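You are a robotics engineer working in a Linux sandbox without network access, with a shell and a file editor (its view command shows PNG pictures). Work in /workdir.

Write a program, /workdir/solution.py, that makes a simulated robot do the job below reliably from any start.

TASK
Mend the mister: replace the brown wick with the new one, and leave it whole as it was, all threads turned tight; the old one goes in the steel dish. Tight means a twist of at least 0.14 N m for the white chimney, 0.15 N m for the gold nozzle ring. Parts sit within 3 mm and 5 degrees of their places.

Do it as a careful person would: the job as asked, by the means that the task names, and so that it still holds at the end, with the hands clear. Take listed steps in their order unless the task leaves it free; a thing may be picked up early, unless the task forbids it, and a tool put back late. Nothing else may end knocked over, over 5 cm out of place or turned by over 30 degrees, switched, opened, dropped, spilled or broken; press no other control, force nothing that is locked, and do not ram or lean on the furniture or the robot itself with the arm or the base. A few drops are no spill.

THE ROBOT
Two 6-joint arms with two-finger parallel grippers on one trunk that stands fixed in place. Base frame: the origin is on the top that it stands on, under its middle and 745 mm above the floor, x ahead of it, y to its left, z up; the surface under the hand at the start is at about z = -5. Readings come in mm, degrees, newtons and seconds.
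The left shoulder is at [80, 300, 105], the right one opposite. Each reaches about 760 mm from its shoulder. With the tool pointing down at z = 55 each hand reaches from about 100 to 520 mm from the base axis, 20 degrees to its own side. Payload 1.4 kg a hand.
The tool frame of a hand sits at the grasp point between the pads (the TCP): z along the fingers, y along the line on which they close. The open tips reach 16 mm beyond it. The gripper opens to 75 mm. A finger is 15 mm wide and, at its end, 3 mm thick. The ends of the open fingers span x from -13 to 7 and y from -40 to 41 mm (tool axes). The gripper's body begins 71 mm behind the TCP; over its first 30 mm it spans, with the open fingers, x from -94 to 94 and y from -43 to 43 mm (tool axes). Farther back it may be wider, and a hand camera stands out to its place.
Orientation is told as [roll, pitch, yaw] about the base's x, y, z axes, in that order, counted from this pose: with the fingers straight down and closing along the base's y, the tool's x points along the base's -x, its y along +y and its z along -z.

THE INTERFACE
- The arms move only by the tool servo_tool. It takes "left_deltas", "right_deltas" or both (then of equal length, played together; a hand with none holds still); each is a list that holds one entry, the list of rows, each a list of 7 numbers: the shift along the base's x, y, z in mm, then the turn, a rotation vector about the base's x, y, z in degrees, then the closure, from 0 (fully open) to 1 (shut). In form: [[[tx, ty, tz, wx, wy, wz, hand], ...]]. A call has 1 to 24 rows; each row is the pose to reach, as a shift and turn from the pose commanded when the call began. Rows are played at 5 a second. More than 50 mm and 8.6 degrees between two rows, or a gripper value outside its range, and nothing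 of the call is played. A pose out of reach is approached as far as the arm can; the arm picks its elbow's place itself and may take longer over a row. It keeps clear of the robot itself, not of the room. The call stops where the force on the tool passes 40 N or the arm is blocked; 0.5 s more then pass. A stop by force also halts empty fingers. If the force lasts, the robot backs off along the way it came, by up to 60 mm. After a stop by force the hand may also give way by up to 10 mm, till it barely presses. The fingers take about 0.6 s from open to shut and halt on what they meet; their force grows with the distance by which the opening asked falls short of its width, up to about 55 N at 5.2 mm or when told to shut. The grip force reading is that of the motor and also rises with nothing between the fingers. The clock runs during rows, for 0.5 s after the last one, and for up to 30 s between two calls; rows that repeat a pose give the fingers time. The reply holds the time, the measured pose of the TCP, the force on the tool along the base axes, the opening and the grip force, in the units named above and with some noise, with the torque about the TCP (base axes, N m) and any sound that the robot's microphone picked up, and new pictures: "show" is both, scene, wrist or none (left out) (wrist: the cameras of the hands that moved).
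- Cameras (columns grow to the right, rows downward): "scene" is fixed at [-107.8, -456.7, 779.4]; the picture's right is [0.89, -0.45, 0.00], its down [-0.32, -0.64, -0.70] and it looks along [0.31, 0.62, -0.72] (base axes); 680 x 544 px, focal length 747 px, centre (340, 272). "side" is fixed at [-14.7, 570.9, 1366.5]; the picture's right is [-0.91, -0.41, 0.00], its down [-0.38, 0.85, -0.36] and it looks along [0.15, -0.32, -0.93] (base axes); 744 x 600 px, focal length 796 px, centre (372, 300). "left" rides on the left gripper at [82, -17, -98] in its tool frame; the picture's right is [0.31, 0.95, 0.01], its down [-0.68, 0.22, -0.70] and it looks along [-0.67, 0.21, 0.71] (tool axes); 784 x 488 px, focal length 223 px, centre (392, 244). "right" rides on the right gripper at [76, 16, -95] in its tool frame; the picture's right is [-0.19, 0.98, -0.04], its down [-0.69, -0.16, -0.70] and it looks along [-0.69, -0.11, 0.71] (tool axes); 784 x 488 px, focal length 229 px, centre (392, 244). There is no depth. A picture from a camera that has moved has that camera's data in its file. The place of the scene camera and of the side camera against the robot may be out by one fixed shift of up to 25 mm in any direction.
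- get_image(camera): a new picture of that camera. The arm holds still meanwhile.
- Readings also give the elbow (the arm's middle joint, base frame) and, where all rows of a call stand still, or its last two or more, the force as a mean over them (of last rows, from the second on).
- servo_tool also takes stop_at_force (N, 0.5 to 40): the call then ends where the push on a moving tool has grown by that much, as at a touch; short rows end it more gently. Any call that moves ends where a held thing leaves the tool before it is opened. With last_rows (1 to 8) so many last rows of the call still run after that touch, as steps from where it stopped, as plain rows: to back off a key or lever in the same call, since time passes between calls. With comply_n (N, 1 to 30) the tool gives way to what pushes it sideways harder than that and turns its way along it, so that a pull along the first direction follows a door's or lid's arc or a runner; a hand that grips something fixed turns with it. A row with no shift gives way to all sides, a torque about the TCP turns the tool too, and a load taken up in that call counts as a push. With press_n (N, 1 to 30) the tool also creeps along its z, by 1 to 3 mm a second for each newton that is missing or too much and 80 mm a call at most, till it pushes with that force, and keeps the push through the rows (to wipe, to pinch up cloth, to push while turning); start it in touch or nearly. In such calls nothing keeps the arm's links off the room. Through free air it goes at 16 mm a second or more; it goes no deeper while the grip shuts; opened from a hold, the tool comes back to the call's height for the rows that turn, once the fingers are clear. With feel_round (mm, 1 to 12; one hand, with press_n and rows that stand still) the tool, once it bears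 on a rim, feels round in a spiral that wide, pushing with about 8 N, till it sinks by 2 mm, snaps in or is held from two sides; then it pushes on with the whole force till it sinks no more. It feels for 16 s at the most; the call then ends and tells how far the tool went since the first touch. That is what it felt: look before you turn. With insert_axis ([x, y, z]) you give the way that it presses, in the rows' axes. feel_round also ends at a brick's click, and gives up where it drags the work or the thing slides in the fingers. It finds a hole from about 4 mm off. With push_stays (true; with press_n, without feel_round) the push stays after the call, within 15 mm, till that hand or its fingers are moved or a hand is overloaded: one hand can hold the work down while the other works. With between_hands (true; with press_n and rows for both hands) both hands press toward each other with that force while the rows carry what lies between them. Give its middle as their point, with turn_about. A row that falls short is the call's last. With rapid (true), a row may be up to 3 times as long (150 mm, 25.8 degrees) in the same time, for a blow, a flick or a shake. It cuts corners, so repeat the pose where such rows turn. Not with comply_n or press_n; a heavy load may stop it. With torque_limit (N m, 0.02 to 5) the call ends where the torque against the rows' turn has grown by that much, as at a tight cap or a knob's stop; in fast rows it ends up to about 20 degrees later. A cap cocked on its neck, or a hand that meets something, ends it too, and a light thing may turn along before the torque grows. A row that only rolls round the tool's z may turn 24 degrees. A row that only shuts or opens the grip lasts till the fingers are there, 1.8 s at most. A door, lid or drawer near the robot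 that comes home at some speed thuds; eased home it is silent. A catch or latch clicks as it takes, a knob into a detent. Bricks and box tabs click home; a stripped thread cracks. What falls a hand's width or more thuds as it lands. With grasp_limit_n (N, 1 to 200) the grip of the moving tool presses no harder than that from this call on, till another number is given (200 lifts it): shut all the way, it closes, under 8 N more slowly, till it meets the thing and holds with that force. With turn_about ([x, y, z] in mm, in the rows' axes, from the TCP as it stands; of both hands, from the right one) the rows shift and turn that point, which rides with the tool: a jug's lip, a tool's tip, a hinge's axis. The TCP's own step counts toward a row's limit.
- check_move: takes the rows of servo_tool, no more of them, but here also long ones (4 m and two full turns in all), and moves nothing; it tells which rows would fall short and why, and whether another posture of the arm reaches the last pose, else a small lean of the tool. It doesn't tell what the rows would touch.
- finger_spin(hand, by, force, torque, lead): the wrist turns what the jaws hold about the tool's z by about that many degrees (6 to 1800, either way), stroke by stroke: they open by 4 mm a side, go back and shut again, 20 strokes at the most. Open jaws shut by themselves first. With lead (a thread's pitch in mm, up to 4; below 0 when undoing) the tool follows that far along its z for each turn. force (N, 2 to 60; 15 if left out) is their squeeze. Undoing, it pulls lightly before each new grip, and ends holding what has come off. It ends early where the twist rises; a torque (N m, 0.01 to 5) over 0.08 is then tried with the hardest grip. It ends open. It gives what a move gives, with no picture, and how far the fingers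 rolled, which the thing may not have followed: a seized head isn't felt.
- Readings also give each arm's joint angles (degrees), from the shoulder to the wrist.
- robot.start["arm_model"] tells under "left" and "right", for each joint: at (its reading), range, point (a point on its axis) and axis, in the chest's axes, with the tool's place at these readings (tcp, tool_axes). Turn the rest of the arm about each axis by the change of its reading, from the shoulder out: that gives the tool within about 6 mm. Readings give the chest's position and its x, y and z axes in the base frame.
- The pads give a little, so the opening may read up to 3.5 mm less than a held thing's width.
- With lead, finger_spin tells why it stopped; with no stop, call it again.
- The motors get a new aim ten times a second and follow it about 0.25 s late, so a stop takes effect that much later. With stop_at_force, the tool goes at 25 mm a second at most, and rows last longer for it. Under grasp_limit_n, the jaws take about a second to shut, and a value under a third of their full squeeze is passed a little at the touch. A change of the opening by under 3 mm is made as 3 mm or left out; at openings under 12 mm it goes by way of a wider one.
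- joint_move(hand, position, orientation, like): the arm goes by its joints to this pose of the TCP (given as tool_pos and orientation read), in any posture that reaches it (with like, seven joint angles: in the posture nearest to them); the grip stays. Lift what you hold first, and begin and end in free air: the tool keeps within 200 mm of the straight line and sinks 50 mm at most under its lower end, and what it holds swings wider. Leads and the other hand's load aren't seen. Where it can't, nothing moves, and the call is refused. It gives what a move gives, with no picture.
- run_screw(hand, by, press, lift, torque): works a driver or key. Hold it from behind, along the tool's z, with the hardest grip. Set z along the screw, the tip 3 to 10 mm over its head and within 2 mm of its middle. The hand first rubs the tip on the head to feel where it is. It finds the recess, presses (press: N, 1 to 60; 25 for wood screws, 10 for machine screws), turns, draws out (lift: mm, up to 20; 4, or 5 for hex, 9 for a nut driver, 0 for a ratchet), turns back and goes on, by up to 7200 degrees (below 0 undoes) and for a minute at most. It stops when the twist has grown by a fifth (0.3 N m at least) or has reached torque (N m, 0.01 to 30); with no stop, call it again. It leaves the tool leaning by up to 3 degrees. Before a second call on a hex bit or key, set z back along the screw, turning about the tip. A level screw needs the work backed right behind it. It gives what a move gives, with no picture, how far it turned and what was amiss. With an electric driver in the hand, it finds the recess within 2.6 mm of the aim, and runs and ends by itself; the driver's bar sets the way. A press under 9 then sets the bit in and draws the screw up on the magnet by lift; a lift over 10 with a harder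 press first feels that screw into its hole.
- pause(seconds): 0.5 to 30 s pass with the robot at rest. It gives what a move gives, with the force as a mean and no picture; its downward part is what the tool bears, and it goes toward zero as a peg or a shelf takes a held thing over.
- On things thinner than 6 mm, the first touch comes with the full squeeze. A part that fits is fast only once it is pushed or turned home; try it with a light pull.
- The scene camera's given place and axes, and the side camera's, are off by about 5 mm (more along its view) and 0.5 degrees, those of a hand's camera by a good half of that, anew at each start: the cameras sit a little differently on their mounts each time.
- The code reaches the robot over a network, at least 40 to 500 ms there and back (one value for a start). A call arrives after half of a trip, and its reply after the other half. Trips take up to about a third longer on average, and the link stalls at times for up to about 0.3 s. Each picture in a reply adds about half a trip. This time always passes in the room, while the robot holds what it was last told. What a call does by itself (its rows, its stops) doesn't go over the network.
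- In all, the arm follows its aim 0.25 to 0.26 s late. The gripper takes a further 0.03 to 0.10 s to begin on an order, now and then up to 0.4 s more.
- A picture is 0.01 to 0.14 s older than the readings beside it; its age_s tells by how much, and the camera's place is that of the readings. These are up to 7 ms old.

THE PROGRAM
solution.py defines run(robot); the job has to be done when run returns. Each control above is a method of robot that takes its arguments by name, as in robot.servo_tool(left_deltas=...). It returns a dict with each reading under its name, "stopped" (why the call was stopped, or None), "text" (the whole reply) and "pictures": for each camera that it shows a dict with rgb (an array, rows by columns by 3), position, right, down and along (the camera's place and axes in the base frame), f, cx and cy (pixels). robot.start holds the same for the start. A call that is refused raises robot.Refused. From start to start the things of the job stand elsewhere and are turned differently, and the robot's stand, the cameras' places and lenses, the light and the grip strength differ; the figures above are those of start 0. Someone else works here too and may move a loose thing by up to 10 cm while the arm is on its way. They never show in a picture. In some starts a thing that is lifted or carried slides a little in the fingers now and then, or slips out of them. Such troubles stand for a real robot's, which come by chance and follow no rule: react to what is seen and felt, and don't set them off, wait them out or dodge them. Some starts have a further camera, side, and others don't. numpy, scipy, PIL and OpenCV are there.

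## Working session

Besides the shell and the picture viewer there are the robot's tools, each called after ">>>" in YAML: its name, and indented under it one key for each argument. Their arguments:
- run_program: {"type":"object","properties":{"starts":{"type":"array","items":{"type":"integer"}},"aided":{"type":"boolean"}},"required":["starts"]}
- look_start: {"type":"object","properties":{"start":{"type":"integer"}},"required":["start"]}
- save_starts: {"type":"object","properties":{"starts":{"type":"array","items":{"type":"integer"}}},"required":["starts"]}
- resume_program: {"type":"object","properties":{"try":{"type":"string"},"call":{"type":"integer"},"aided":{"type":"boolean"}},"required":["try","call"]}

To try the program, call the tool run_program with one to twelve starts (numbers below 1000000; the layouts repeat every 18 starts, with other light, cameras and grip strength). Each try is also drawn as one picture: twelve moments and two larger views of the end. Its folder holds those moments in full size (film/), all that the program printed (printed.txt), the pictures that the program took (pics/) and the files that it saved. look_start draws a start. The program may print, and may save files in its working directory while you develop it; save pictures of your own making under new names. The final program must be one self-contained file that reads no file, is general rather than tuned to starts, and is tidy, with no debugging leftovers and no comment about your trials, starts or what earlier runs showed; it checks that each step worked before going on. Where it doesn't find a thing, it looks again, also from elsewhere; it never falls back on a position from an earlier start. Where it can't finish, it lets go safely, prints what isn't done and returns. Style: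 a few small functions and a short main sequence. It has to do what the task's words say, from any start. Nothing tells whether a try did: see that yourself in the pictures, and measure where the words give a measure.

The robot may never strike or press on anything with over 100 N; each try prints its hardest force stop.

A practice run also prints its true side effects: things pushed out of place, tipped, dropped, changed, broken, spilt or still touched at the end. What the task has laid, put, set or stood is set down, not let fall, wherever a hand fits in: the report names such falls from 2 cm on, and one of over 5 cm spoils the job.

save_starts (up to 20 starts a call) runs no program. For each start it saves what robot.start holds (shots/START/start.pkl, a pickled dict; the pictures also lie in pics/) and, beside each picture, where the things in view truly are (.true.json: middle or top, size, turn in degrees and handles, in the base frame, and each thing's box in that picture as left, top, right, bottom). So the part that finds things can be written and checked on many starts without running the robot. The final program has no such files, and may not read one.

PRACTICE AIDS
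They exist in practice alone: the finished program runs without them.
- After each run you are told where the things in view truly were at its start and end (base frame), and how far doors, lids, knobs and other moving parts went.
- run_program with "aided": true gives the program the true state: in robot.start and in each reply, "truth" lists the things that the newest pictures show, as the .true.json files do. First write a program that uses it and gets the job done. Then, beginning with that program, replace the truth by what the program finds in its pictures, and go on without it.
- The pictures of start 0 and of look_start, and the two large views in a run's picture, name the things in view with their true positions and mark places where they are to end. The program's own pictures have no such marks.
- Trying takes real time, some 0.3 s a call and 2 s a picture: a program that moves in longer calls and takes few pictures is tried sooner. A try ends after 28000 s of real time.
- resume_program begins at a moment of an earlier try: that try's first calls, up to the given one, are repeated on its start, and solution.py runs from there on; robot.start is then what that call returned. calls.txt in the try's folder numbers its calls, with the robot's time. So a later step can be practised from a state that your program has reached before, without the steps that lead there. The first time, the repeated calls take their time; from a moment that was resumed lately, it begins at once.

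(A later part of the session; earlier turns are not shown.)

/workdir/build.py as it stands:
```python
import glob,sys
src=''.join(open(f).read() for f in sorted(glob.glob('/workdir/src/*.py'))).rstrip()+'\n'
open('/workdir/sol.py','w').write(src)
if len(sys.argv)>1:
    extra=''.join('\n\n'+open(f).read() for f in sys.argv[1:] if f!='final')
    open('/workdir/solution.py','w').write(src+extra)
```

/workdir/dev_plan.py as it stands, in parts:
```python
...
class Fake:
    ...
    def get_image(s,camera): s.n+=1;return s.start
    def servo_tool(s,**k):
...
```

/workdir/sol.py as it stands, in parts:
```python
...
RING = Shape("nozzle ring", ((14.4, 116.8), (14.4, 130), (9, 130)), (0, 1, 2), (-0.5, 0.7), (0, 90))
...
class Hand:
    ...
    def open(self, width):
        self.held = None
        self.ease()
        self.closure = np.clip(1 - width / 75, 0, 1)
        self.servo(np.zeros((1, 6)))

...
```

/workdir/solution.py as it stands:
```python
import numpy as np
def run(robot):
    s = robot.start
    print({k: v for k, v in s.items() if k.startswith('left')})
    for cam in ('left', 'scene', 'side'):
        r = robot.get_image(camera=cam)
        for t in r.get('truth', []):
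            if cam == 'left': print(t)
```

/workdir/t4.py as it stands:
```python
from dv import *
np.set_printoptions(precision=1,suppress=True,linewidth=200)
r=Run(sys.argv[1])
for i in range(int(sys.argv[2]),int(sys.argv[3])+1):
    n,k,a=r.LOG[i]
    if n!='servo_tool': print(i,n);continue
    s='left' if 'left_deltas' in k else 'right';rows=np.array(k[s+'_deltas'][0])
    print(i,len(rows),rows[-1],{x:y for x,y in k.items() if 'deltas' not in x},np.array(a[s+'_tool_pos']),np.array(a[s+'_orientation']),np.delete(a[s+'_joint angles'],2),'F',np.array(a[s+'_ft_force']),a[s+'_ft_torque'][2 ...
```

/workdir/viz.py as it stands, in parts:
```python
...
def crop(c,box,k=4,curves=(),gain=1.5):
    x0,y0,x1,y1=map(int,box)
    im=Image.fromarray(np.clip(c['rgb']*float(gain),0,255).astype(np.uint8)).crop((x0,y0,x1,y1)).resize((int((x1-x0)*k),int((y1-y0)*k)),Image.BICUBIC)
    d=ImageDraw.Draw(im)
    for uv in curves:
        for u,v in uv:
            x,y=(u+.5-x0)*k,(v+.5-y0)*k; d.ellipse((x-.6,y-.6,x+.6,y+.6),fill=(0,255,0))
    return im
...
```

>>> resume_program:
  try: "046_start199"
  call: 685
  aided: true

```text
start 199: the program ran to its end; ended at 1177 s after 3 calls; force stops 0; side effects: mist nozzle is still touched; picture: runs/047_start199/film.png
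truly, at the start (base frame, mm): mister tank middle [295.0, 314.0, 31.0], turned -177.0 degrees; new wick middle [-22.0, 198.0, 44.0], turned 163.0 degrees; wooden cover middle [295.0, 314.0, 89.0], turned -177.0 degrees; white chimney middle [295.0, 314.0, 97.0], turned -177.0 degrees; gold nozzle ring middle [295.0, 314.0, 138.0], turned -177.0 degrees; mist dish top [574.0, 295.0, 0.0], turned -151.0 degrees; mister leaflet middle [351.0, -59.0, 129.0], turned -151.0 degrees; steel dish middle [574.0, 295.0, 7.0], turned -151.0 degrees
truly, at the end (base frame, mm): mister tank middle [294.0, 313.0, 31.0], turned -178.0 degrees; wooden cover middle [294.0, 314.0, 89.0], turned -165.0 degrees; white chimney middle [294.0, 313.0, 97.0], turned -178.0 degrees; gold nozzle ring middle [296.0, 316.0, 149.0], turned 160.0 degrees; brown wick middle [591.0, 281.0, 6.0], turned -50.0 degrees; mist dish top [574.0, 295.0, 0.0], turned -151.0 degrees; mister leaflet middle [351.0, -59.0, 129.0], turned -151.0 degrees; steel dish middle [574.0, 295.0, 7.0], turned -151.0 degrees; wick stand middle [-41.0, 183.0, 14.0], turned -163.0 degrees
{'left_tool_pos': [293.5, 312.3, 156.6], 'left_orientation': [-0.3, 58.7, -110.2], 'left_ft_force': [0.3, -2.3, 3.0], 'left_ft_torque': [-0.01, 0.07, 0.03], 'left_width': 33.1, 'left_finger_force': 50.7, 'left_joint angles': [38.9, 2.2, 0.0, 124.5, 81.4, 143.9, -56.6], 'left_elbow': [84.1, 280.9, 369.1], "left joints allow a turn about the tool's z of": [60.0, -190.0]}
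{'name': 'mister tank', 'centre': [294.0, 313.0, 31.0], 'size': [121.0, 121.0, 69.0], 'yaw': -178.0, 'tilt': 0, 'foot_top_z': [-4.0, 65.0]}
{'name': 'new wick', 'centre': [294.0, 314.0, 47.0], 'size': [11.0, 11.0, 75.0], 'yaw': -100.0, 'tilt': 1, 'foot_top_z': [9.0, 85.0]}
{'name': 'wooden cover', 'centre': [294.0, 314.0, 89.0], 'size': [121.0, 121.0, 84.0], 'yaw': -165.0, 'tilt': 0, 'foot_top_z': [47.0, 131.0]}
{'name': 'white chimney', 'centre': [294.0, 313.0, 97.0], 'size': [43.0, 43.0, 89.0], 'yaw': -178.0, 'tilt': 0, 'foot_top_z': [52.0, 141.0]}
{'name': 'gold nozzle ring', 'centre': [296.0, 316.0, 149.0], 'size': [34.0, 33.0, 15.0], 'yaw': 160.0, 'tilt': 178, 'foot_top_z': [141.0, 157.0]}
{'name': 'brown wick', 'centre': [591.0, 281.0, 6.0], 'size': [11.0, 11.0, 75.0], 'yaw': -50.0, 'tilt': 90, 'foot_top_z': [-2.0, 13.0]}
{'name': 'mist dish', 'top': [574.0, 295.0, 0.0], 'size': [129.0, 101.0], 'yaw': -151.0}
{'name': 'mister leaflet', 'centre': [351.0, -59.0, 129.0], 'size': [420.0, 193.0, 265.0], 'yaw': -151.0, 'tilt': 0, 'foot_top_z': [-4.0, 262.0]}
{'name': 'steel dish', 'centre': [574.0, 295.0, 7.0], 'size': [144.0, 119.0, 21.0], 'yaw': -151.0, 'tilt': 0, 'foot_top_z': [-4.0, 18.0]}
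{'name': 'wick stand', 'centre': [-41.0, 183.0, 14.0], 'size': [97.0, 97.0, 36.0], 'yaw': -163.0, 'tilt': 0, 'foot_top_z': [-4.0, 32.0]}
```

```bash
cd /workdir && grep -l "nozzle ring.* t1[0-9][0-9]" runs/*/dbg.txt 2>/dev/null | head; grep -l "SLIP nozzle" runs/*/dbg.txt | head -20; python3 - <<'E'
from PIL import Image
R='runs/046_start199/pics/'
ims=[Image.open(R+f+'_left.png').convert('RGB').crop(b).resize((480,480),Image.LANCZOS) for f,b in (('136',(345,195,445,295)),('624',(345,178,445,278)),('152',(340,110,440,210)))]
M=Image.new('RGB',(1440,480))
for i,im in enumerate(ims): M.paste(im.point(lambda x:min(255,int(x*1.3))),(i*480,0))
M.save('m1.png')
E
```

```text
runs/018_start5/dbg.txt
runs/018_start8/dbg.txt
runs/020_start5/dbg.txt
```

View /workdir/m1.png

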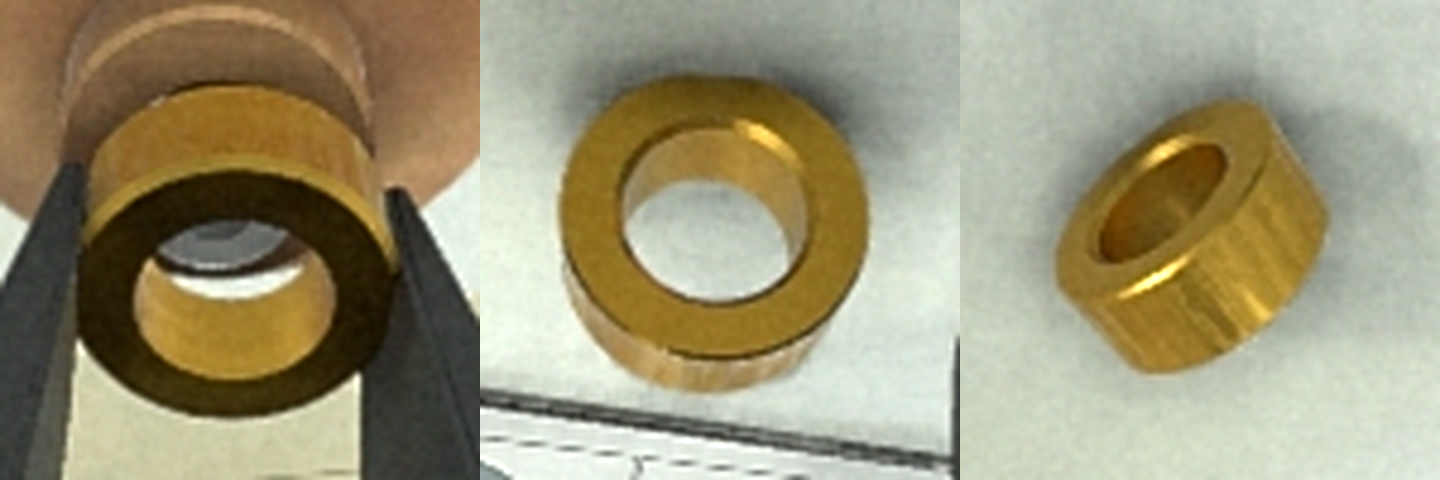

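```bash
cd /workdir && for r in 018_start5 018_start8 020_start5; do echo == $r; grep "nozzle\|screw_down\|END\|FAILED" runs/$r/dbg.txt | grep -v loose_fits | cut -c1-190 | sed 's/  */ /g' | tail -14; done; cat src/a_head.py | sed -n 1,91p
```

```text
== 018_start5
 24 104 take_off nozzle ring ==========
 106 272 FORCED nozzle ring 18 29
 106 272 find_dropped SLIP nozzle ring at [182.2 81.7 151.6]
 181 452 give_up FAILED ^^^^^
 185 465 END
== 018_start8
 29 126 take_off nozzle ring ==========
 112 295 FORCED nozzle ring 11 14
 112 295 find_dropped SLIP nozzle ring at [303.4 298.2 55.3]
 351 801 give_up FAILED take(worker, name)
 354 810 END
== 020_start5
 24 108 take_off nozzle ring ==========
 108 276 FORCED nozzle ring 5 29
 108 276 find_dropped SLIP nozzle ring at [322.4 159.5 160.5]
 143 386 give_up FAILED Traceback (most recent call last):
<run_path>.Failed: the nozzle ring could not be taken off
 149 396 END
"""Change the wick of the oil mister.

The mister is taken apart (ring, cover, chimney, mist head, wick), the parts are stood on the
table, the wicks are swapped and everything is put back. Each round part is found by fitting
its outline to the hand camera's picture. Lengths are in mm, angles in degrees.
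"""
from contextlib import contextmanager, suppress
from copy import copy
from dataclasses import dataclass, replace
from functools import cached_property
from itertools import islice, product

import cv2
import numpy as np
from scipy.interpolate import PchipInterpolator
from scipy.optimize import least_squares
from scipy.spatial.distance import cdist
from scipy.spatial.transform import Rotation

UP = np.array([0.0, 0.0, 1.0])
DOWN = np.diag([-1.0, 1.0, -1.0])
RANDOM = np.random.default_rng(0)


class Failed(Exception):
    """A step could not be done."""


class NoWay(Failed):
    """An arm cannot get to where it should."""


class Bumped(Failed):
    """An arm has met something on its way."""


class Slipped(Exception):
    """A part has left the fingers."""


def length(v):
    return np.linalg.norm(v, axis=-1)


def unit(v):
    return v / np.maximum(length(v), 1e-9)[..., None]


def rot(vector):
    return Rotation.from_rotvec(np.asarray(vector, float), degrees=True).as_matrix()


def rotvec(matrix):
    return Rotation.from_matrix(matrix).as_rotvec(degrees=True)


def angle(a, b):
    return np.degrees(np.arctan2(np.linalg.norm(np.cross(a, b)), np.dot(a, b)))


def swing(a, b):
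    """The shortest rotation that takes direction a to direction b."""
    return rot(unit(np.cross(a, b)) * angle(a, b))


def heading(degrees):
    return rot(np.multiply.outer(degrees, UP))[..., 0]


def leaning(lean, way):
    return rot(heading(way + 90) * lean) @ UP


def bearing(v):
    return np.degrees(np.arctan2(v[..., 1], v[..., 0]))


def random_turns(n, lean):
    """Rotations with any heading that lean by about that much."""
    return rot(UP * RANDOM.uniform(-180, 180, (n, 1))) @ rot(RANDOM.normal(0, lean, (n, 3)) * [1, 1, 0])


def grid(*axes):
    return np.stack(np.meshgrid(*axes, indexing="ij"), -1).reshape(-1, len(axes))


def square(n):
    """Level steps of up to n to each side."""
    return grid(np.arange(-n, n + 1), np.arange(-n, n + 1), [0])
```

```bash
cd /workdir && cat src/c_vision.py; ls exp
```

```text
# ---------------------------------------------------------------- pictures and outline fitting

CELL = 3.0
FOUND = 0.55  # the share of an outline that has to show


class View:
    """A picture with its camera. Pixels marked in `hidden` are left out of every fit."""

    def __init__(self, picture):
        self.rgb = np.asarray(picture["rgb"], np.float32)
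        self.eye = np.array(picture["position"], float)
        self.axes = np.array([picture[k] for k in ("right", "down", "along")], float)
        self.f, self.centre = picture["f"], np.array([picture["cx"], picture["cy"]]) - 0.5
        self.tone = cv2.GaussianBlur(np.log(self.rgb + 25), (0, 0), 0.6)
        self.hidden = np.zeros(self.rgb.shape[:2], np.uint8)
        self.maps = {}

    def project(self, points):
        d = (points - self.eye) @ self.axes.T
        return self.centre + self.f * d[..., :2] / np.maximum(d[..., 2:], 1e-3)

    def ground(self, uv, z):
        """Where the rays through pixels meet the level z."""
        uv = (np.asarray(uv, float) - self.centre) / self.f
        ray = uv @ self.axes[:2] + self.axes[2]
        return self.eye + ray * (z - self.eye[2]) / np.minimum(ray[..., 2:], -1e-3)

    def normals(self, points, tangents):
        t = unit(self.project(points + 0.05 * tangents) - self.project(points))
        return np.stack([t[..., 1], -t[..., 0]], -1)

    def read(self, image, uv):
        """Nearest pixel values, and whether each pixel is in sight."""
        h, w = self.hidden.shape
        u, v = np.moveaxis(np.clip(uv + 0.5, 0, [w - 1, h - 1]).astype(np.int32), -1, 0)
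        return image[v, u], (u > 2) & (u < w - 3) & (v > 2) & (v < h - 3) & (self.hidden[v, u] == 0)

    def hide(self, points, grow=2):
        """Mark the convex hull of points as hidden."""
        points = points[(points - self.eye) @ self.axes[2] > 5]
        if len(points) > 2:
            hull = cv2.convexHull(np.clip(self.project(points), -9000, 9000).round().astype(np.int32))
            cv2.fillConvexPoly(self.hidden, hull, 1)
            cv2.polylines(self.hidden, [hull], True, 1, 2 * grow + 1)

    def hide_balls(self, balls):
        for *centre, radius in balls:
            self.hide(centre + radius * unit(grid(*[(-1, 0, 1)] * 3)))

    def overhead(self, z, steep=0.0):
        """The picture laid flat on level z, CELL mm to a pixel. Rays that fall by less than `steep` are left out."""
        top = View({"rgb": np.zeros((500, 500, 3)), "position": [150, 0, z + 1e5], "right": [1, 0, 0],
                    "down": [0, -1, 0], "along": -UP, "f": 1e5 / CELL, "cx": 250, "cy": 250})
        cells = top.ground(grid(np.arange(500), np.arange(500))[:, ::-1], z).reshape(500, 500, 3)
        uv, soft = self.project(cells), cv2.GaussianBlur(self.tone, (0, 0), 0.7)
        top.tone = cv2.remap(soft, np.float32(np.clip(uv, -9, 9000)), None, cv2.INTER_LINEAR,
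                             borderMode=cv2.BORDER_REPLICATE)
        top.hidden = np.uint8(~self.read(self.hidden, uv)[1] | (unit(self.eye - cells)[..., 2] < steep))
        return top

    @cached_property
    def colours(self):
        """Darkness and warmth, blurred."""
        tone = cv2.GaussianBlur(self.tone, (0, 0), 5)
        return np.dstack([-tone.mean(2), 1.5 * (tone[..., 0] - tone[..., 2])])

    def off_colour(self, body):
        """How far the colour of a part, against that of the table round it, is from what it should be (1: too far)."""
        shape = body.shapes[-1]
        heights = np.linspace(shape.foot, shape.top, 14)[2:-1]
        radii = 0.8 * body.scale * shape.radius_at(heights)
        out = unit(np.cross(np.cross(body.axis, self.eye - body.middle), body.axis))
        table = body.middle * [1, 1, 0] + heading(np.arange(0, 1080, 10)) * np.linspace(70, 130, 108)[:, None]
        flank = body.at(heights[:, None]) + np.outer(radii, out)
        tones = [self.read(self.tone, self.project(points)) for points in (flank, table)]
        if min(seen.sum() for _, seen in tones) < 3:
            return 0.0
        tint = np.subtract(*(np.median(tone[seen], 0) for tone, seen in tones))
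        return length(([tint.mean(), tint[0] - tint[2]] - np.array(shape.tint)) / [0.6, 0.22 + 0.25 * shape.tint[1]])

    def edge_map(self, blur):
        """Edge strength (0 to 1) along the doubled angle of the gradient."""
        if blur not in self.maps:
            gx, gy = (cv2.Sobel(self.tone, cv2.CV_32F, *d, scale=1 / 8) for d in ((1, 0), (0, 1)))
            xx, yy, xy = (gx * gx).sum(2), (gy * gy).sum(2), (gx * gy).sum(2)
            floor = 4 * np.median((xx + yy)[self.hidden == 0][::7].tolist() + [0]) + 0.03 ** 2
            field = np.dstack([xx - yy, 2 * xy]) / (xx + yy + floor)[..., None]
            self.maps[blur] = cv2.GaussianBlur(field, (0, 0), blur)
        return self.maps[blur]

    def match(self, uv, normals, blur):
        """Mean agreement of the picture's edges with sets of outline pixels (last axis but one)."""
        field, seen = self.read(self.edge_map(blur), uv)
        nx, ny = normals[..., 0], normals[..., 1]
        agree = field[..., 0] * (nx * nx - ny * ny) + field[..., 1] * 2 * nx * ny
        return (agree * seen).sum(-1) / np.maximum(seen.sum(-1), 0.6 * seen.shape[-1])

    def snap(self, uv, normals, reach, brighter=False):
        """Distance along each normal to the best edge within reach, and its strength."""
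        t = np.arange(-reach - 1, reach + 1.01, 0.5)
        line = uv[:, None] + t[:, None] * normals[:, None]
        beside = (normals[:, ::-1] * [-1, 1])[:, None]
        values = sum(cv2.remap(self.tone, (line + k * beside).astype(np.float32), None, cv2.INTER_CUBIC,
                               borderMode=cv2.BORDER_REPLICATE) for k in (-1, 0, 1)) / 3
        slope = values[:, 2:] - values[:, :-2]
        g = np.maximum(slope.mean(2), 0) * 1.7 if brighter else np.linalg.norm(slope, axis=2)
        peak = (g[:, 1:-1] >= g[:, :-2]) & (g[:, 1:-1] > g[:, 2:])
        k = (peak * np.sqrt(g[:, 1:-1]) * np.exp(-0.5 * (t[2:-2] / reach) ** 2)).argmax(1)
        i = np.arange(len(uv))
        a, b, c = g[i, k], g[i, k + 1], g[i, k + 2]
        return t[k + 2] + 0.25 * np.clip((a - c) / np.minimum(a - 2 * b + c, -1e-9), -1, 1), b * peak[i, k]

    def outline(self, body, others=(), gap=2.5):
        """Outline points, about gap pixels apart, that neither the body nor the others hide, with normals."""
        points, tangents = body.outline(self.eye)
        keep = np.unique(np.floor(self.project(points) / gap) @ [1, 1e5], return_index=True)[1]
        points, tangents = points[keep], tangents[keep]
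        ray = points[:, None] + np.geomspace(1.5, 120, 26)[:, None] * unit(self.eye - points)[:, None]
        free = ~body.holds(ray).any(1)
        for other in others:
            free &= ~other.holds(ray, 1.0).any(1)
        return points[free], self.normals(points[free], tangents[free])

    def pull(self, points, normals, reach, brighter=False):
        """Per outline point in sight: pixels to its edge, weight, and pixels per mm of shift."""
        uv = self.project(points)
        seen = self.read(self.hidden, uv)[1]
        if seen.sum() < 8:
            return np.zeros((0, 3)), np.zeros(0), np.zeros(0), np.zeros((0, 3))
        points, normals, uv = points[seen], normals[seen], uv[seen]
        miss, strength = self.snap(uv, normals, reach, brighter)
        slope = np.stack([((self.project(points + 0.1 * e) - uv) * normals).sum(1) for e in np.eye(3)], 1)
        return points, miss, np.clip((strength - 0.015) / 0.08, 0, 1), 10 * slope


def robust_step(jacobian, miss, weight, reach, prior, offset):
    """One step of reweighted least squares; `prior` rows pull `offset` towards zero."""
    step = np.zeros(jacobian.shape[1])
    for _ in range(4):
        w = weight / (1 + ((miss - jacobian @ step) / (0.15 + 0.25 * reach)) ** 2) ** 2
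        info = jacobian.T * w @ jacobian + prior.T @ prior
        step = np.linalg.solve(info, jacobian.T * w @ miss - prior.T @ offset)
    return step


def refine(view, body, guess, slack, lean, others):
    """Fit a body to a picture's edges; slack (mm, per axis) and lean tie it to the guess.

    Returns the share of its outline that was found, less the strain on that tie, and the body.
    """
    prior = np.zeros((6, 6))
    prior[:3, :3], prior[3:, 3:] = slack, np.eye(3) / np.radians(lean)
    for reach in (3, 2.5, 2, 1.5, 1.5):
        points, miss, weight, slope = view.pull(*view.outline(body, others), reach)
        if len(points) == 0:
            return 0.0, guess
        offset = prior @ np.r_[body.middle - guess.middle, np.cross(guess.axis, body.axis)]
        step = robust_step(np.c_[slope, np.cross(points - body.middle, slope)], miss, weight, reach, prior, offset)
        body = body.shifted(step[:3], np.degrees(step[3:]))
    found = (np.abs(miss) < 0.9) * np.minimum(2 * weight, 1)
    return found.sum() / max(len(found), 30) - 0.004 * offset @ offset, body


def slide(view, body, shifts, others):
    """The shift at which a body's outline matches a picture's edges best: (score, shifted body)."""
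    points, normals = view.outline(body, others, 4)
    if len(points) < 9:
        return 0.0, body
    score = view.match(view.project(points + shifts[:, None]), normals, 2) * len(points) / (len(points) + 12)
    best = body.shifted(shifts[score.argmax()])
    return score.max() - (TANK not in body.shapes and view.off_colour(best) > 1), best


def likeliest(found, n):
    return [body for score, body in sorted(found, key=lambda f: -f[0])[:n] if score > 0]


def sweep(view, body, radius, others):
    """The likeliest places for a body within radius of where it is, on its own level."""
    step = max(2.0, 2 * np.linalg.norm(body.middle - view.eye) / view.f)
    n = int(radius / (13 * step) + 0.5)
    return likeliest([slide(view, body.shifted(patch), square(6) * step, others) for patch in square(n) * 13 * step], 3)


def locate(view, guess, slack=(6, 6, 4), lean=2.0, others=(), axes=np.eye(3), radius=0):
    """Find a body near a guess, or up to radius beside it: (share of the outline found, body)."""
    tie = axes.T / np.array(slack, float)[:, None]
    fits = [(0.0, guess)]
    for start in sweep(view, guess, radius, others) if radius else [guess]:
        points, normals = view.outline(start, others, 3.5)
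        if len(points) < 8:
            continue
        ray, depth = unit(start.middle - view.eye), np.linalg.norm(start.middle - view.eye)
        across = swing(view.axes[2], ray) @ view.axes[:2].T * 1.5 * depth / view.f
        n = min(int(2 * max(slack) / np.linalg.norm(across[:, 0])) + 1, 9)
        shifts = grid(*[np.arange(-n, n + 1)] * 2) @ across.T
        moves = view.project(start.middle + shifts) - view.project(start.middle)
        leans = np.linspace(-1.5, 1.5, 1 + 2 * int(lean / 2)) * lean * (lean >= 2)
        tries = []
        for by in grid(leans, leans) @ swing(UP, start.axis)[:, :2].T:
            for along in np.arange(-2, 3) * min(slack):
                uv = view.project((points - start.middle) @ rot(by).T + start.middle + along * ray)
                score = view.match(uv + moves[:, None], normals, 1.2)
                score -= 0.004 * (((shifts + along * ray) @ tie.T) ** 2).sum(1) + 0.004 * by @ by / lean ** 2
                tries.append((score.max(), start.shifted(shifts[score.argmax()] + along * ray, by)))
        fits += [refine(view, body, start, tie, lean, others) for _, body in sorted(tries, key=lambda t: -t[0])[:5]]
    return max(fits, key=lambda f: f[0])


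def finger_outline(width):
    points, tangents = [], []
    for side in (1, -1):
        corners = (FINGER + [0, width / 2, 0]) * [1, side, 1]
        for a, b, n in zip(corners, corners[1:], (12, 4, 2, 10, 10)):
            points.append(a + (b - a) * np.linspace(0, 1, n + 2)[1:-1, None])
            tangents.append(np.tile(side * unit(b - a), (n, 1)))
    return np.vstack(points), np.vstack(tangents)


def mount_error(view, tool, turn, width):
    """How far a hand camera sits from its given place (tool axes), from its open fingers."""
    points, tangents = finger_outline(width)
    points, tangents = points @ turn.T + tool, tangents @ turn.T
    normals = view.normals(points, tangents)
    shifts = grid(*[np.arange(-9, 9.1, 1.5)] * 3)
    uv = view.project(points + shifts[:, None])
    grey = view.tone.mean(2)
    contrast = view.read(grey, uv + 2 * normals)[0] - view.read(grey, uv - 2 * normals)[0]
    shift = shifts[np.minimum(contrast, 0.4).mean(1).argmax()]
    for reach in (4, 3, 2, 1.5):
        _, miss, weight, slope = view.pull(points + shift, normals, reach, brighter=True)
        shift = shift + robust_step(slope, miss, weight, reach, np.eye(3) / 8, shift / 8)
    return -shift @ turn


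def hide_hand(view, tool, turn, width):
    back = [[-27, 6.7, -13], [-27, 0, -13], [6.8, 0, -13]]
    tip = np.vstack([FINGER[1:5], [[-5.7, 2.3, 14.9]], back])
    root = np.vstack([FINGER[4:5], back, grid([-70, 8], [0, 30], [-56])])
    for piece in (tip, root):
        for side in (1, -1):
            view.hide((piece + [0, width / 2, 0]) * [1, side, 1] @ turn.T + tool)
    view.hide(grid([-90, -5], [-48, 48], [-62, -130]) @ turn.T + tool)


base.py
chk.py
dbg.py
drop.py
e1.py
e10.py
e2.py
e3.py
e4.py
e5.py
e6.py
e7.py
e8.py
e9.py
log.py
moved.py
seek.py
stuck.py
```

```bash
cd /workdir && cat > solution.py <<'E'
import numpy as np
from scipy.spatial.transform import Rotation as R
def run(robot):
    S = {'r': robot.start}
    def T():
        t = {x['name']: x for x in robot.get_image(camera='left')['truth']}
        return t['gold nozzle ring'], t['white chimney']
    def go(d, w=(0, 0, 0), c=1, n=1, **k):
        rows = [[*map(float, np.array(d) * (i + 1) / n), *map(float, np.array(w) * (i + 1) / n), c] for i in range(n)]
        S['r'] = robot.servo_tool(left_deltas=[rows], **k); return S['r']
    def show(tag):
        r, c = T(); print(tag, r['centre'], r['tilt'], r['yaw'], c['centre'], c['yaw'], S['r']['left_ft_force'], S['r']['left_ft_torque'][2], S['r']['left_width'], S['r']['stopped']); return r, c
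    go((0, 0, 5))
    for i in range(4):
        r, c = show('c')
        d = np.subtract(c['centre'], r['centre']) * [1, 1, 0]
        if np.abs(d).max() < 0.5: break
        go(d)
    for i in range(6):
        go((0, 0, -2.5)); r, c = show('d')
        if S['r']['left_ft_force'][2] > 8: break
    go((0, 0, 2)); go((0, 0, 0), c=0.2, n=2); r, c = show('open')
    go((0, 0, 20), c=0.2, n=3)
    o = S['r']['left_orientation']
    w = (R.from_euler('xyz', [0, 0, -60], degrees=True) * R.from_euler('xyz', o, degrees=True).inv()).as_rotvec(degrees=True)
    go((0, 0, -3), w, 0.2, 20)
    go((0, 0, 0), (0, 0, 130), 0.2, 20)
    for k in range(7):
        for i in range(2):
            go(np.array([c['centre'][0], c['centre'][1], 153.]) - S['r']['left_tool_pos'], c=0.2, n=3)
        go((0, 0, 0), n=3); go((0, 0, 0), n=3, press_n=12)
        go((0, 0, 0), (0, 0, -130), 1, 24, press_n=12, torque_limit=0.2); r, c = show('turn')
        go((0, 0, 3)); go((0, 0, 0), c=0.2, n=2)
        go((0, 0, 2), (0, 0, 70 - S['r']['left_orientation'][2]), 0.2, 20)
    go((0, 0, 25), c=0.2, n=3); show('end')
E
```

```text
(no output)
```

>>> resume_program:
  try: "046_start199"
  call: 685
  aided: true

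```text
start 199: the program ran to its end; ended at 1335 s after 92 calls; force stops 0; side effects: none; picture: runs/048_start199/film.png
truly, at the start (base frame, mm): mister tank middle [295.0, 314.0, 31.0], turned -177.0 degrees; new wick middle [-22.0, 198.0, 44.0], turned 163.0 degrees; wooden cover middle [295.0, 314.0, 89.0], turned -177.0 degrees; white chimney middle [295.0, 314.0, 97.0], turned -177.0 degrees; gold nozzle ring middle [295.0, 314.0, 138.0], turned -177.0 degrees; mist dish top [574.0, 295.0, 0.0], turned -151.0 degrees; mister leaflet middle [351.0, -59.0, 129.0], turned -151.0 degrees; steel dish middle [574.0, 295.0, 7.0], turned -151.0 degrees
truly, at the end (base frame, mm): mister tank middle [294.0, 314.0, 31.0], turned -178.0 degrees; wooden cover middle [294.0, 314.0, 89.0], turned -165.0 degrees; white chimney middle [294.0, 314.0, 97.0], turned -178.0 degrees; gold nozzle ring middle [294.0, 314.0, 138.0], turned 46.0 degrees; brown wick middle [591.0, 281.0, 6.0], turned -50.0 degrees; mist dish top [574.0, 295.0, 0.0], turned -151.0 degrees; mister leaflet middle [351.0, -59.0, 129.0], turned -151.0 degrees; steel dish middle [574.0, 295.0, 7.0], turned -151.0 degrees; wick stand middle [-41.0, 183.0, 14.0], turned -163.0 degrees
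c [297.0, 315.0, 150.0] 178 161.0 [294.0, 313.0, 97.0] -178.0 [-0.1, -0.7, -1.7] -0.05 33.1 None
c [296.0, 313.0, 149.0] 178 161.0 [294.0, 313.0, 97.0] -178.0 [-0.6, 0.9, 0.9] -0.05 33.1 None
c [295.0, 312.0, 149.0] 178 160.0 [294.0, 313.0, 97.0] -178.0 [2.0, -0.3, -0.2] -0.04 33.1 None
c [294.0, 312.0, 149.0] 178 160.0 [294.0, 313.0, 97.0] -178.0 [1.3, -1.3, -0.6] -0.02 33.1 None
d [292.0, 314.0, 148.0] 178 160.0 [294.0, 313.0, 97.0] -178.0 [0.7, -0.2, 0.4] -0.03 33.1 None
d [292.0, 315.0, 148.0] 178 160.0 [294.0, 313.0, 97.0] -178.0 [1.0, -1.3, 1.5] 0.0 33.1 None
d [293.0, 315.0, 147.0] 178 160.0 [294.0, 313.0, 97.0] -178.0 [0.9, -2.1, 3.6] -0.02 33.1 None
d [293.0, 314.0, 147.0] 178 159.0 [294.0, 314.0, 97.0] -178.0 [-2.2, -4.9, 6.6] -0.03 33.1 None
d [294.0, 315.0, 147.0] 179 159.0 [294.0, 314.0, 97.0] -178.0 [-2.7, -5.5, 7.0] -0.01 33.1 None
d [294.0, 314.0, 147.0] 179 159.0 [294.0, 314.0, 97.0] -178.0 [-2.4, -4.4, 8.1] 0.0 33.1 None
open [294.0, 314.0, 142.0] 180 160.0 [294.0, 314.0, 97.0] -178.0 [0.0, 1.1, 0.7] -0.04 60.0 None
turn [294.0, 313.0, 141.0] 180 31.0 [294.0, 314.0, 97.0] -178.0 [1.2, -1.8, 12.4] 0.02 33.4 None
turn [294.0, 314.0, 141.0] 180 -97.0 [294.0, 314.0, 97.0] -178.0 [2.0, -1.4, 12.9] 0.03 31.9 None
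turn [294.0, 314.0, 140.0] 180 133.0 [294.0, 314.0, 97.0] -178.0 [1.2, -2.3, 9.3] 0.0 33.1 None
turn [294.0, 314.0, 140.0] 180 11.0 [294.0, 314.0, 97.0] -178.0 [1.1, -0.6, 9.4] 0.04 31.9 None
turn [294.0, 314.0, 139.0] 180 -120.0 [294.0, 314.0, 97.0] -178.0 [1.6, -2.1, 13.1] 0.08 33.1 None
turn [294.0, 314.0, 138.0] 180 119.0 [294.0, 314.0, 97.0] -178.0 [3.1, 0.2, 12.8] 0.06 31.9 None
turn [294.0, 314.0, 138.0] 180 46.0 [294.0, 314.0, 97.0] -178.0 [1.9, 0.3, 3.5] -0.21 33.1 stopped in row 15 (left hand): the torque grew by the amount asked; the commanded pose is now the measured one
end [294.0, 314.0, 138.0] 180 46.0 [294.0, 314.0, 97.0] -178.0 [-1.9, 0.8, -2.1] 0.0 60.0 None
```

```bash
cd /workdir && cat > exp/ring.py <<'E'
SEED = 5; CHANCE = {RING: 1.0}; REST = 0.0; ROWS = 30
_rr = _random.Random.randrange
_random.Random.randrange = lambda s, a, b: _rr(s, 17, b)
JOB = ((take_off, RING), (put_back, RING))
WORDS = {take_off: "take off the {}", discard: "lay the {} in the dish", put_back: "fit the {}"}
E
python3 build.py exp/dbg.py exp/drop.py exp/ring.py && python3 -c "import solution" && python3 t4.py 044_start188 118 140 2>/dev/null | cut -c1-160 | head -24; grep -n "set_down\|pull_off" runs/044_start188/dbg.txt | head -3; df -h . | tail -1
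```

```text
118 9 [   1.7   -1.  -113.1   -0.3   -0.3   -0.7    0.2] {} [113.9  81.7 129.1] [  0.3 -24.9 -83.3] [ 75.3 -24.  123.3  56.   86.9  -7.3] F [-0.2 -1.1  1.7] 0.0
119 get_image
120 2 [-1.4 -0.1 -4.1  1.   0.3 -0.4  0.2] {} [112.6  81.3 125.1] [  0.3 -24.2 -83.8] [ 75.7 -23.4 123.7  55.7  86.9  -7.4] F [-0.8  1.1 -0.3] 0.02 60.3 
121 2 [0. 0. 0. 0. 0. 0. 1.] {'grasp_limit_n': 200} [112.5  81.6 124.9] [  0.3 -24.4 -83.8] [ 75.7 -23.7 123.9  55.5  86.9  -7.4] F [ 1.5 -0.6  1.6] 0.03 34.4 
122 24 [ -0.9   3.4 114.8   0.7   0.2   0.    1. ] {} [111.1  80.9 240.1] [  0.3 -24.4 -84.6] [ 76.  -16.8  92.3  80.3  86.8  -7.9] F [ 0.5  1.9 -2.4] -0.05 34.
123 2 [-0.   0.   4.8 -0.  -0.   0.   1. ] {} [111.1  81.7 244.8] [  0.3 -24.2 -84.6] [ 75.9 -16.2  90.7  81.6  86.8  -7.9] F [-0.3  1.3 -1.8] 0.01 34.4 
124 check_move
125 21 [ 118.6  183.  -136.5   -2.    -1.9  -29.     1. ] {} [227.4 267.4 108.4] [   1.7  -25.  -113.6] [   0.9  -19.   123.6   83.9   66.4 -114.1] F [-0.1 -0.1
126 get_image
127 3 [  0.8   1.1 -21.5  -1.2  -1.1  -0.1   1. ] {} [228.  268.7  86.9] [   3.   -26.  -114.5] [  -0.9  -19.   128.6   79.2   65.3 -116.6] F [1.4 0.1 0.1] 0.0 
128 2 [-1.4  1.4 -2.3  0.7  0.3  0.6  1. ] {'stop_at_force': 12} [228.4 268.   85.4] [   3.1  -25.9 -114.4] [  -0.6  -18.9  129.    78.5   65.3 -116.2] F [ 0.7 
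129 3 [-0.9  0.5 -2.1  0.1  0.1  0.1  1. ] {'stop_at_force': 12} [227.  268.5  82.7] [   2.9  -26.  -114.1] [  -0.8  -19.   129.7   78.1   65.3 -116.2] F [ 1.3 
130 2 [-0.2 -0.  -3.3  0.1  0.2 -0.1  1. ] {'stop_at_force': 12} [226.6 267.7  80. ] [   3.   -26.  -114.4] [  -0.5  -19.1  130.4   77.4   65.3 -116.2] F [0.9 1
131 2 [ 0.3  0.8 -2.9  0.2  0.1  0.1  1. ] {'stop_at_force': 12} [227.  268.7  77.5] [   2.6  -26.1 -114. ] [  -0.8  -18.6  130.6   77.1   65.3 -116.1] F [-0.1 
132 2 [-0.1 -0.2 -2.   0.1 -0.2 -0.1  1. ] {'stop_at_force': 12} [226.9 267.8  77. ] [   2.6  -26.2 -113.9] [  -0.6  -18.6  130.7   76.9   65.2 -115.9] F [2.5 0
133 2 [-0.  -0.   2.   0.  -0.8 -0.   1. ] {} [226.  267.7  78.1] [   3.7  -25.7 -114.4] [  -0.5  -20.   131.3   76.6   65.2 -115.8] F [2.5 1.2 4.9] -0.09 34.4 
134 1 [0.  0.  0.  0.  0.  0.  0.2] {} [225.4 267.6  78.3] [   3.5  -25.8 -114.3] [  -0.5  -20.   131.3   76.8   65.2 -115.8] F [0.2 1.5 0.8] 0.01 58.5 
135 5 [-3.2 -0.  35.7 -0.   0.5  0.   0.2] {} [225.1 268.5 111.7] [   3.6  -25.5 -114.3] [  -0.6  -20.8  124.1   84.5   65.4 -115.8] F [-0.4 -0.2 -2. ] 0.0 58.5
136 check_move
137 6 [ 80.8  65.   87.2   3.4 -15.8  13.1   0.2] {} [305.9 332.8 199.5] [  18.3  -17.  -106. ] [ -14.6  -14.8  100.9   85.8   66.5 -116.1] F [-1.3 -1.4 -1.8] -
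138 get_image
139 1 [0.  0.  0.  0.  0.  0.  0.1] {} [305.6 333.2 199.7] [  18.2  -17.1 -105.9] [ -14.7  -14.7  100.8   85.9   66.5 -116.2] F [-0.6 -0.6 -1.5] -0.01 65.1 
140 check_move
35: 100   221    pull_off True 0.82 dz -1.0
36: 100   221 set_down 
44: 123   257    pull_off True 
/dev/vda        252G   11G   71G  13% /
```

>>> run_program:
  starts: [1,2,3,4,6,7]
  aided: true

```text
start 1: the program ran to its end; ended at 533 s after 262 calls; force stops 0; side effects: none; picture: runs/049_start1/film.png
truly, at the start (base frame, mm): mister tank middle [295.0, 314.0, 31.0], turned -177.0 degrees; new wick middle [-22.0, 198.0, 44.0], turned 163.0 degrees; wooden cover middle [295.0, 314.0, 89.0], turned -178.0 degrees; white chimney middle [295.0, 314.0, 97.0], turned -177.0 degrees; gold nozzle ring middle [295.0, 314.0, 138.0], turned -177.0 degrees; mist dish top [574.0, 295.0, 0.0], turned -151.0 degrees; mister leaflet middle [351.0, -59.0, 129.0], turned -151.0 degrees; steel dish middle [574.0, 295.0, 7.0], turned -151.0 degrees
truly, at the end (base frame, mm): mister tank middle [294.0, 312.0, 31.0], turned -179.0 degrees; new wick middle [-22.0, 198.0, 44.0], turned 163.0 degrees; wooden cover middle [293.0, 312.0, 89.0], turned -180.0 degrees; white chimney middle [294.0, 312.0, 97.0], turned -179.0 degrees; gold nozzle ring middle [294.0, 312.0, 138.0], turned -139.0 degrees; mist dish top [574.0, 295.0, 0.0], turned -151.0 degrees; mister leaflet middle [351.0, -59.0, 129.0], turned -151.0 degrees; steel dish middle [574.0, 295.0, 7.0], turned -151.0 degrees
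[' nozzle ring']  262   533 END cpu 94 pics 36

start 2: the program ran to its end; ended at 520 s after 248 calls; force stops 0; side effects: none; picture: runs/049_start2/film.png
truly, at the start (base frame, mm): mister tank middle [339.0, 163.0, 28.0], turned -130.0 degrees; new wick middle [207.0, 206.0, 39.0], turned -117.0 degrees; wooden cover middle [339.0, 163.0, 80.0], turned -130.0 degrees; white chimney middle [339.0, 163.0, 88.0], turned -130.0 degrees; gold nozzle ring middle [339.0, 163.0, 125.0], turned -130.0 degrees; mist dish top [746.0, 62.0, 0.0], turned 162.0 degrees; mister leaflet middle [459.0, -159.0, 129.0], turned 175.0 degrees; wick stand middle [180.0, 214.0, 12.0], turned -143.0 degrees; steel dish middle [746.0, 62.0, 7.0], turned 162.0 degrees
truly, at the end (base frame, mm): mister tank middle [338.0, 162.0, 28.0], turned -131.0 degrees; new wick middle [207.0, 206.0, 39.0], turned -117.0 degrees; wooden cover middle [337.0, 162.0, 80.0], turned -131.0 degrees; white chimney middle [338.0, 162.0, 88.0], turned -131.0 degrees; gold nozzle ring middle [338.0, 162.0, 125.0], turned 23.0 degrees; mist dish top [746.0, 62.0, 0.0], turned 162.0 degrees; mister leaflet middle [459.0, -159.0, 129.0], turned 175.0 degrees; wick stand middle [180.0, 214.0, 12.0], turned -143.0 degrees
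[' nozzle ring']  248   520 END cpu 82 pics 33

start 3: the program ran to its end; ended at 368 s after 175 calls; force stops 0; side effects: none; picture: runs/049_start3/film.png
truly, at the start (base frame, mm): mister tank middle [202.0, 157.0, 32.0], turned -68.0 degrees; new wick middle [151.0, -194.0, 45.0], turned 158.0 degrees; wooden cover middle [202.0, 157.0, 90.0], turned -68.0 degrees; white chimney middle [202.0, 157.0, 98.0], turned -68.0 degrees; gold nozzle ring middle [202.0, 157.0, 139.0], turned -68.0 degrees; mist dish top [171.0, 442.0, 3.0], turned -81.0 degrees; mister leaflet middle [431.0, 157.0, 131.0], turned -92.0 degrees; steel dish middle [171.0, 442.0, 10.0], turned -81.0 degrees; wick stand middle [170.0, -186.0, 16.0], turned -79.0 degrees
truly, at the end (base frame, mm): mister tank middle [202.0, 157.0, 32.0], turned -68.0 degrees; new wick middle [151.0, -194.0, 45.0], turned 158.0 degrees; wooden cover middle [201.0, 157.0, 90.0], turned -68.0 degrees; white chimney middle [202.0, 157.0, 98.0], turned -68.0 degrees; gold nozzle ring middle [325.0, 266.0, 15.0], turned -61.0 degrees; mist dish top [171.0, 442.0, 3.0], turned -81.0 degrees; mister leaflet middle [431.0, 157.0, 131.0], turned -92.0 degrees; steel dish middle [171.0, 442.0, 10.0], turned -81.0 degrees; wick stand middle [170.0, -186.0, 16.0], turned -79.0 degrees
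Stopped: the right hand does not see the mister. Not done: fit the nozzle ring.
[' nozzle ring']  175   368 END cpu 101 pics 33

start 4: the program ran to its end; ended at 433 s after 220 calls; force stops 0; side effects: none; picture: runs/049_start4/film.png
truly, at the start (base frame, mm): mister tank middle [140.0, -49.0, 30.0], turned -86.0 degrees; new wick middle [213.0, -210.0, 43.0], turned -36.0 degrees; wooden cover middle [140.0, -49.0, 86.0], turned -86.0 degrees; white chimney middle [140.0, -49.0, 93.0], turned -86.0 degrees; gold nozzle ring middle [140.0, -49.0, 132.0], turned -86.0 degrees; mist dish top [184.0, 400.0, 2.0], turned -99.0 degrees; mister leaflet middle [487.0, 91.0, 130.0], turned -101.0 degrees; wick stand middle [198.0, -227.0, 15.0], turned -95.0 degrees; steel dish middle [184.0, 400.0, 8.0], turned -99.0 degrees
truly, at the end (base frame, mm): mister tank middle [140.0, -50.0, 30.0], turned -87.0 degrees; new wick middle [213.0, -210.0, 43.0], turned -36.0 degrees; wooden cover middle [140.0, -49.0, 86.0], turned -87.0 degrees; white chimney middle [140.0, -50.0, 93.0], turned -87.0 degrees; gold nozzle ring middle [140.0, -50.0, 132.0], turned -154.0 degrees; mist dish top [184.0, 400.0, 2.0], turned -99.0 degrees; mister leaflet middle [487.0, 91.0, 130.0], turned -101.0 degrees; steel dish middle [184.0, 400.0, 8.0], turned -99.0 degrees; wick stand middle [198.0, -227.0, 15.0], turned -95.0 degrees
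[' nozzle ring']  220   433 END cpu 84 pics 31

start 6: the program crashed; ended at 343 s after 162 calls; force stops 0; side effects: none; picture: runs/049_start6/film.png
truly, at the start (base frame, mm): mister tank middle [152.0, 42.0, 27.0], turned -130.0 degrees; new wick middle [36.0, -112.0, 39.0], turned -177.0 degrees; wooden cover middle [152.0, 42.0, 81.0], turned -130.0 degrees; white chimney middle [152.0, 42.0, 88.0], turned -130.0 degrees; gold nozzle ring middle [152.0, 42.0, 127.0], turned -130.0 degrees; mist dish top [249.0, 414.0, -2.0], turned -106.0 degrees; steel dish middle [249.0, 414.0, 5.0], turned -106.0 degrees; mister leaflet middle [472.0, 64.0, 127.0], turned -113.0 degrees; wick stand middle [50.0, -127.0, 11.0], turned -86.0 degrees
truly, at the end (base frame, mm): mister tank middle [152.0, 42.0, 27.0], turned -130.0 degrees; new wick middle [36.0, -112.0, 39.0], turned -177.0 degrees; wooden cover middle [151.0, 42.0, 81.0], turned -130.0 degrees; white chimney middle [152.0, 42.0, 88.0], turned -130.0 degrees; gold nozzle ring middle [325.0, 110.0, 1.0], turned -141.0 degrees; mist dish top [249.0, 414.0, -2.0], turned -106.0 degrees; mister leaflet middle [472.0, 64.0, 127.0], turned -113.0 degrees; steel dish middle [249.0, 414.0, 5.0], turned -106.0 degrees; wick stand middle [50.0, -127.0, 11.0], turned -86.0 degrees
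Stopped: the fingers did not get hold of the mister. Not done: take off the nozzle ring, fit the nozzle ring.
Traceback (most recent call last):
  File "solution.py", line 2159, in run
    pickle.dump((LOG, plain(FITS)), open('log.pkl', 'wb')); pickle.dump({k: v[:3] for k, v in SNAPS.items()}, open('snaps.pkl', 'wb'))
                                                            ~~~~~~~~~~~^^^^^^^^^^^^^^^^^^^^^^^^^^^^^^^^^^^^^^^^^^^^^^^^^^^^^^^^^^^^^^^
_pickle.PicklingError: Can't pickle <class '<run_path>.Shape'>: import of module '<run_path>' failed

start 7: the program ran to its end; ended at 407 s after 225 calls; force stops 0; side effects: none; picture: runs/049_start7/film.png
truly, at the start (base frame, mm): mister tank middle [349.0, 330.0, 31.0], turned 177.0 degrees; new wick middle [137.0, 166.0, 43.0], turned -106.0 degrees; wooden cover middle [349.0, 330.0, 85.0], turned 177.0 degrees; white chimney middle [349.0, 330.0, 92.0], turned 177.0 degrees; gold nozzle ring middle [349.0, 330.0, 130.0], turned 177.0 degrees; mist dish top [647.0, 317.0, 3.0], turned -179.0 degrees; mister leaflet middle [479.0, -58.0, 132.0], turned -155.0 degrees; steel dish middle [647.0, 317.0, 10.0], turned -179.0 degrees; wick stand middle [132.0, 148.0, 15.0], turned -135.0 degrees
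truly, at the end (base frame, mm): mister tank middle [350.0, 330.0, 31.0], turned 177.0 degrees; new wick middle [137.0, 166.0, 43.0], turned -106.0 degrees; wooden cover middle [350.0, 330.0, 85.0], turned 177.0 degrees; white chimney middle [350.0, 330.0, 92.0], turned 177.0 degrees; gold nozzle ring middle [350.0, 330.0, 130.0], turned 127.0 degrees; mist dish top [647.0, 317.0, 3.0], turned -179.0 degrees; mister leaflet middle [479.0, -58.0, 132.0], turned -155.0 degrees; steel dish middle [647.0, 317.0, 10.0], turned -179.0 degrees; wick stand middle [132.0, 148.0, 15.0], turned -135.0 degrees
[' nozzle ring']  225   407 END cpu 82 pics 32
```

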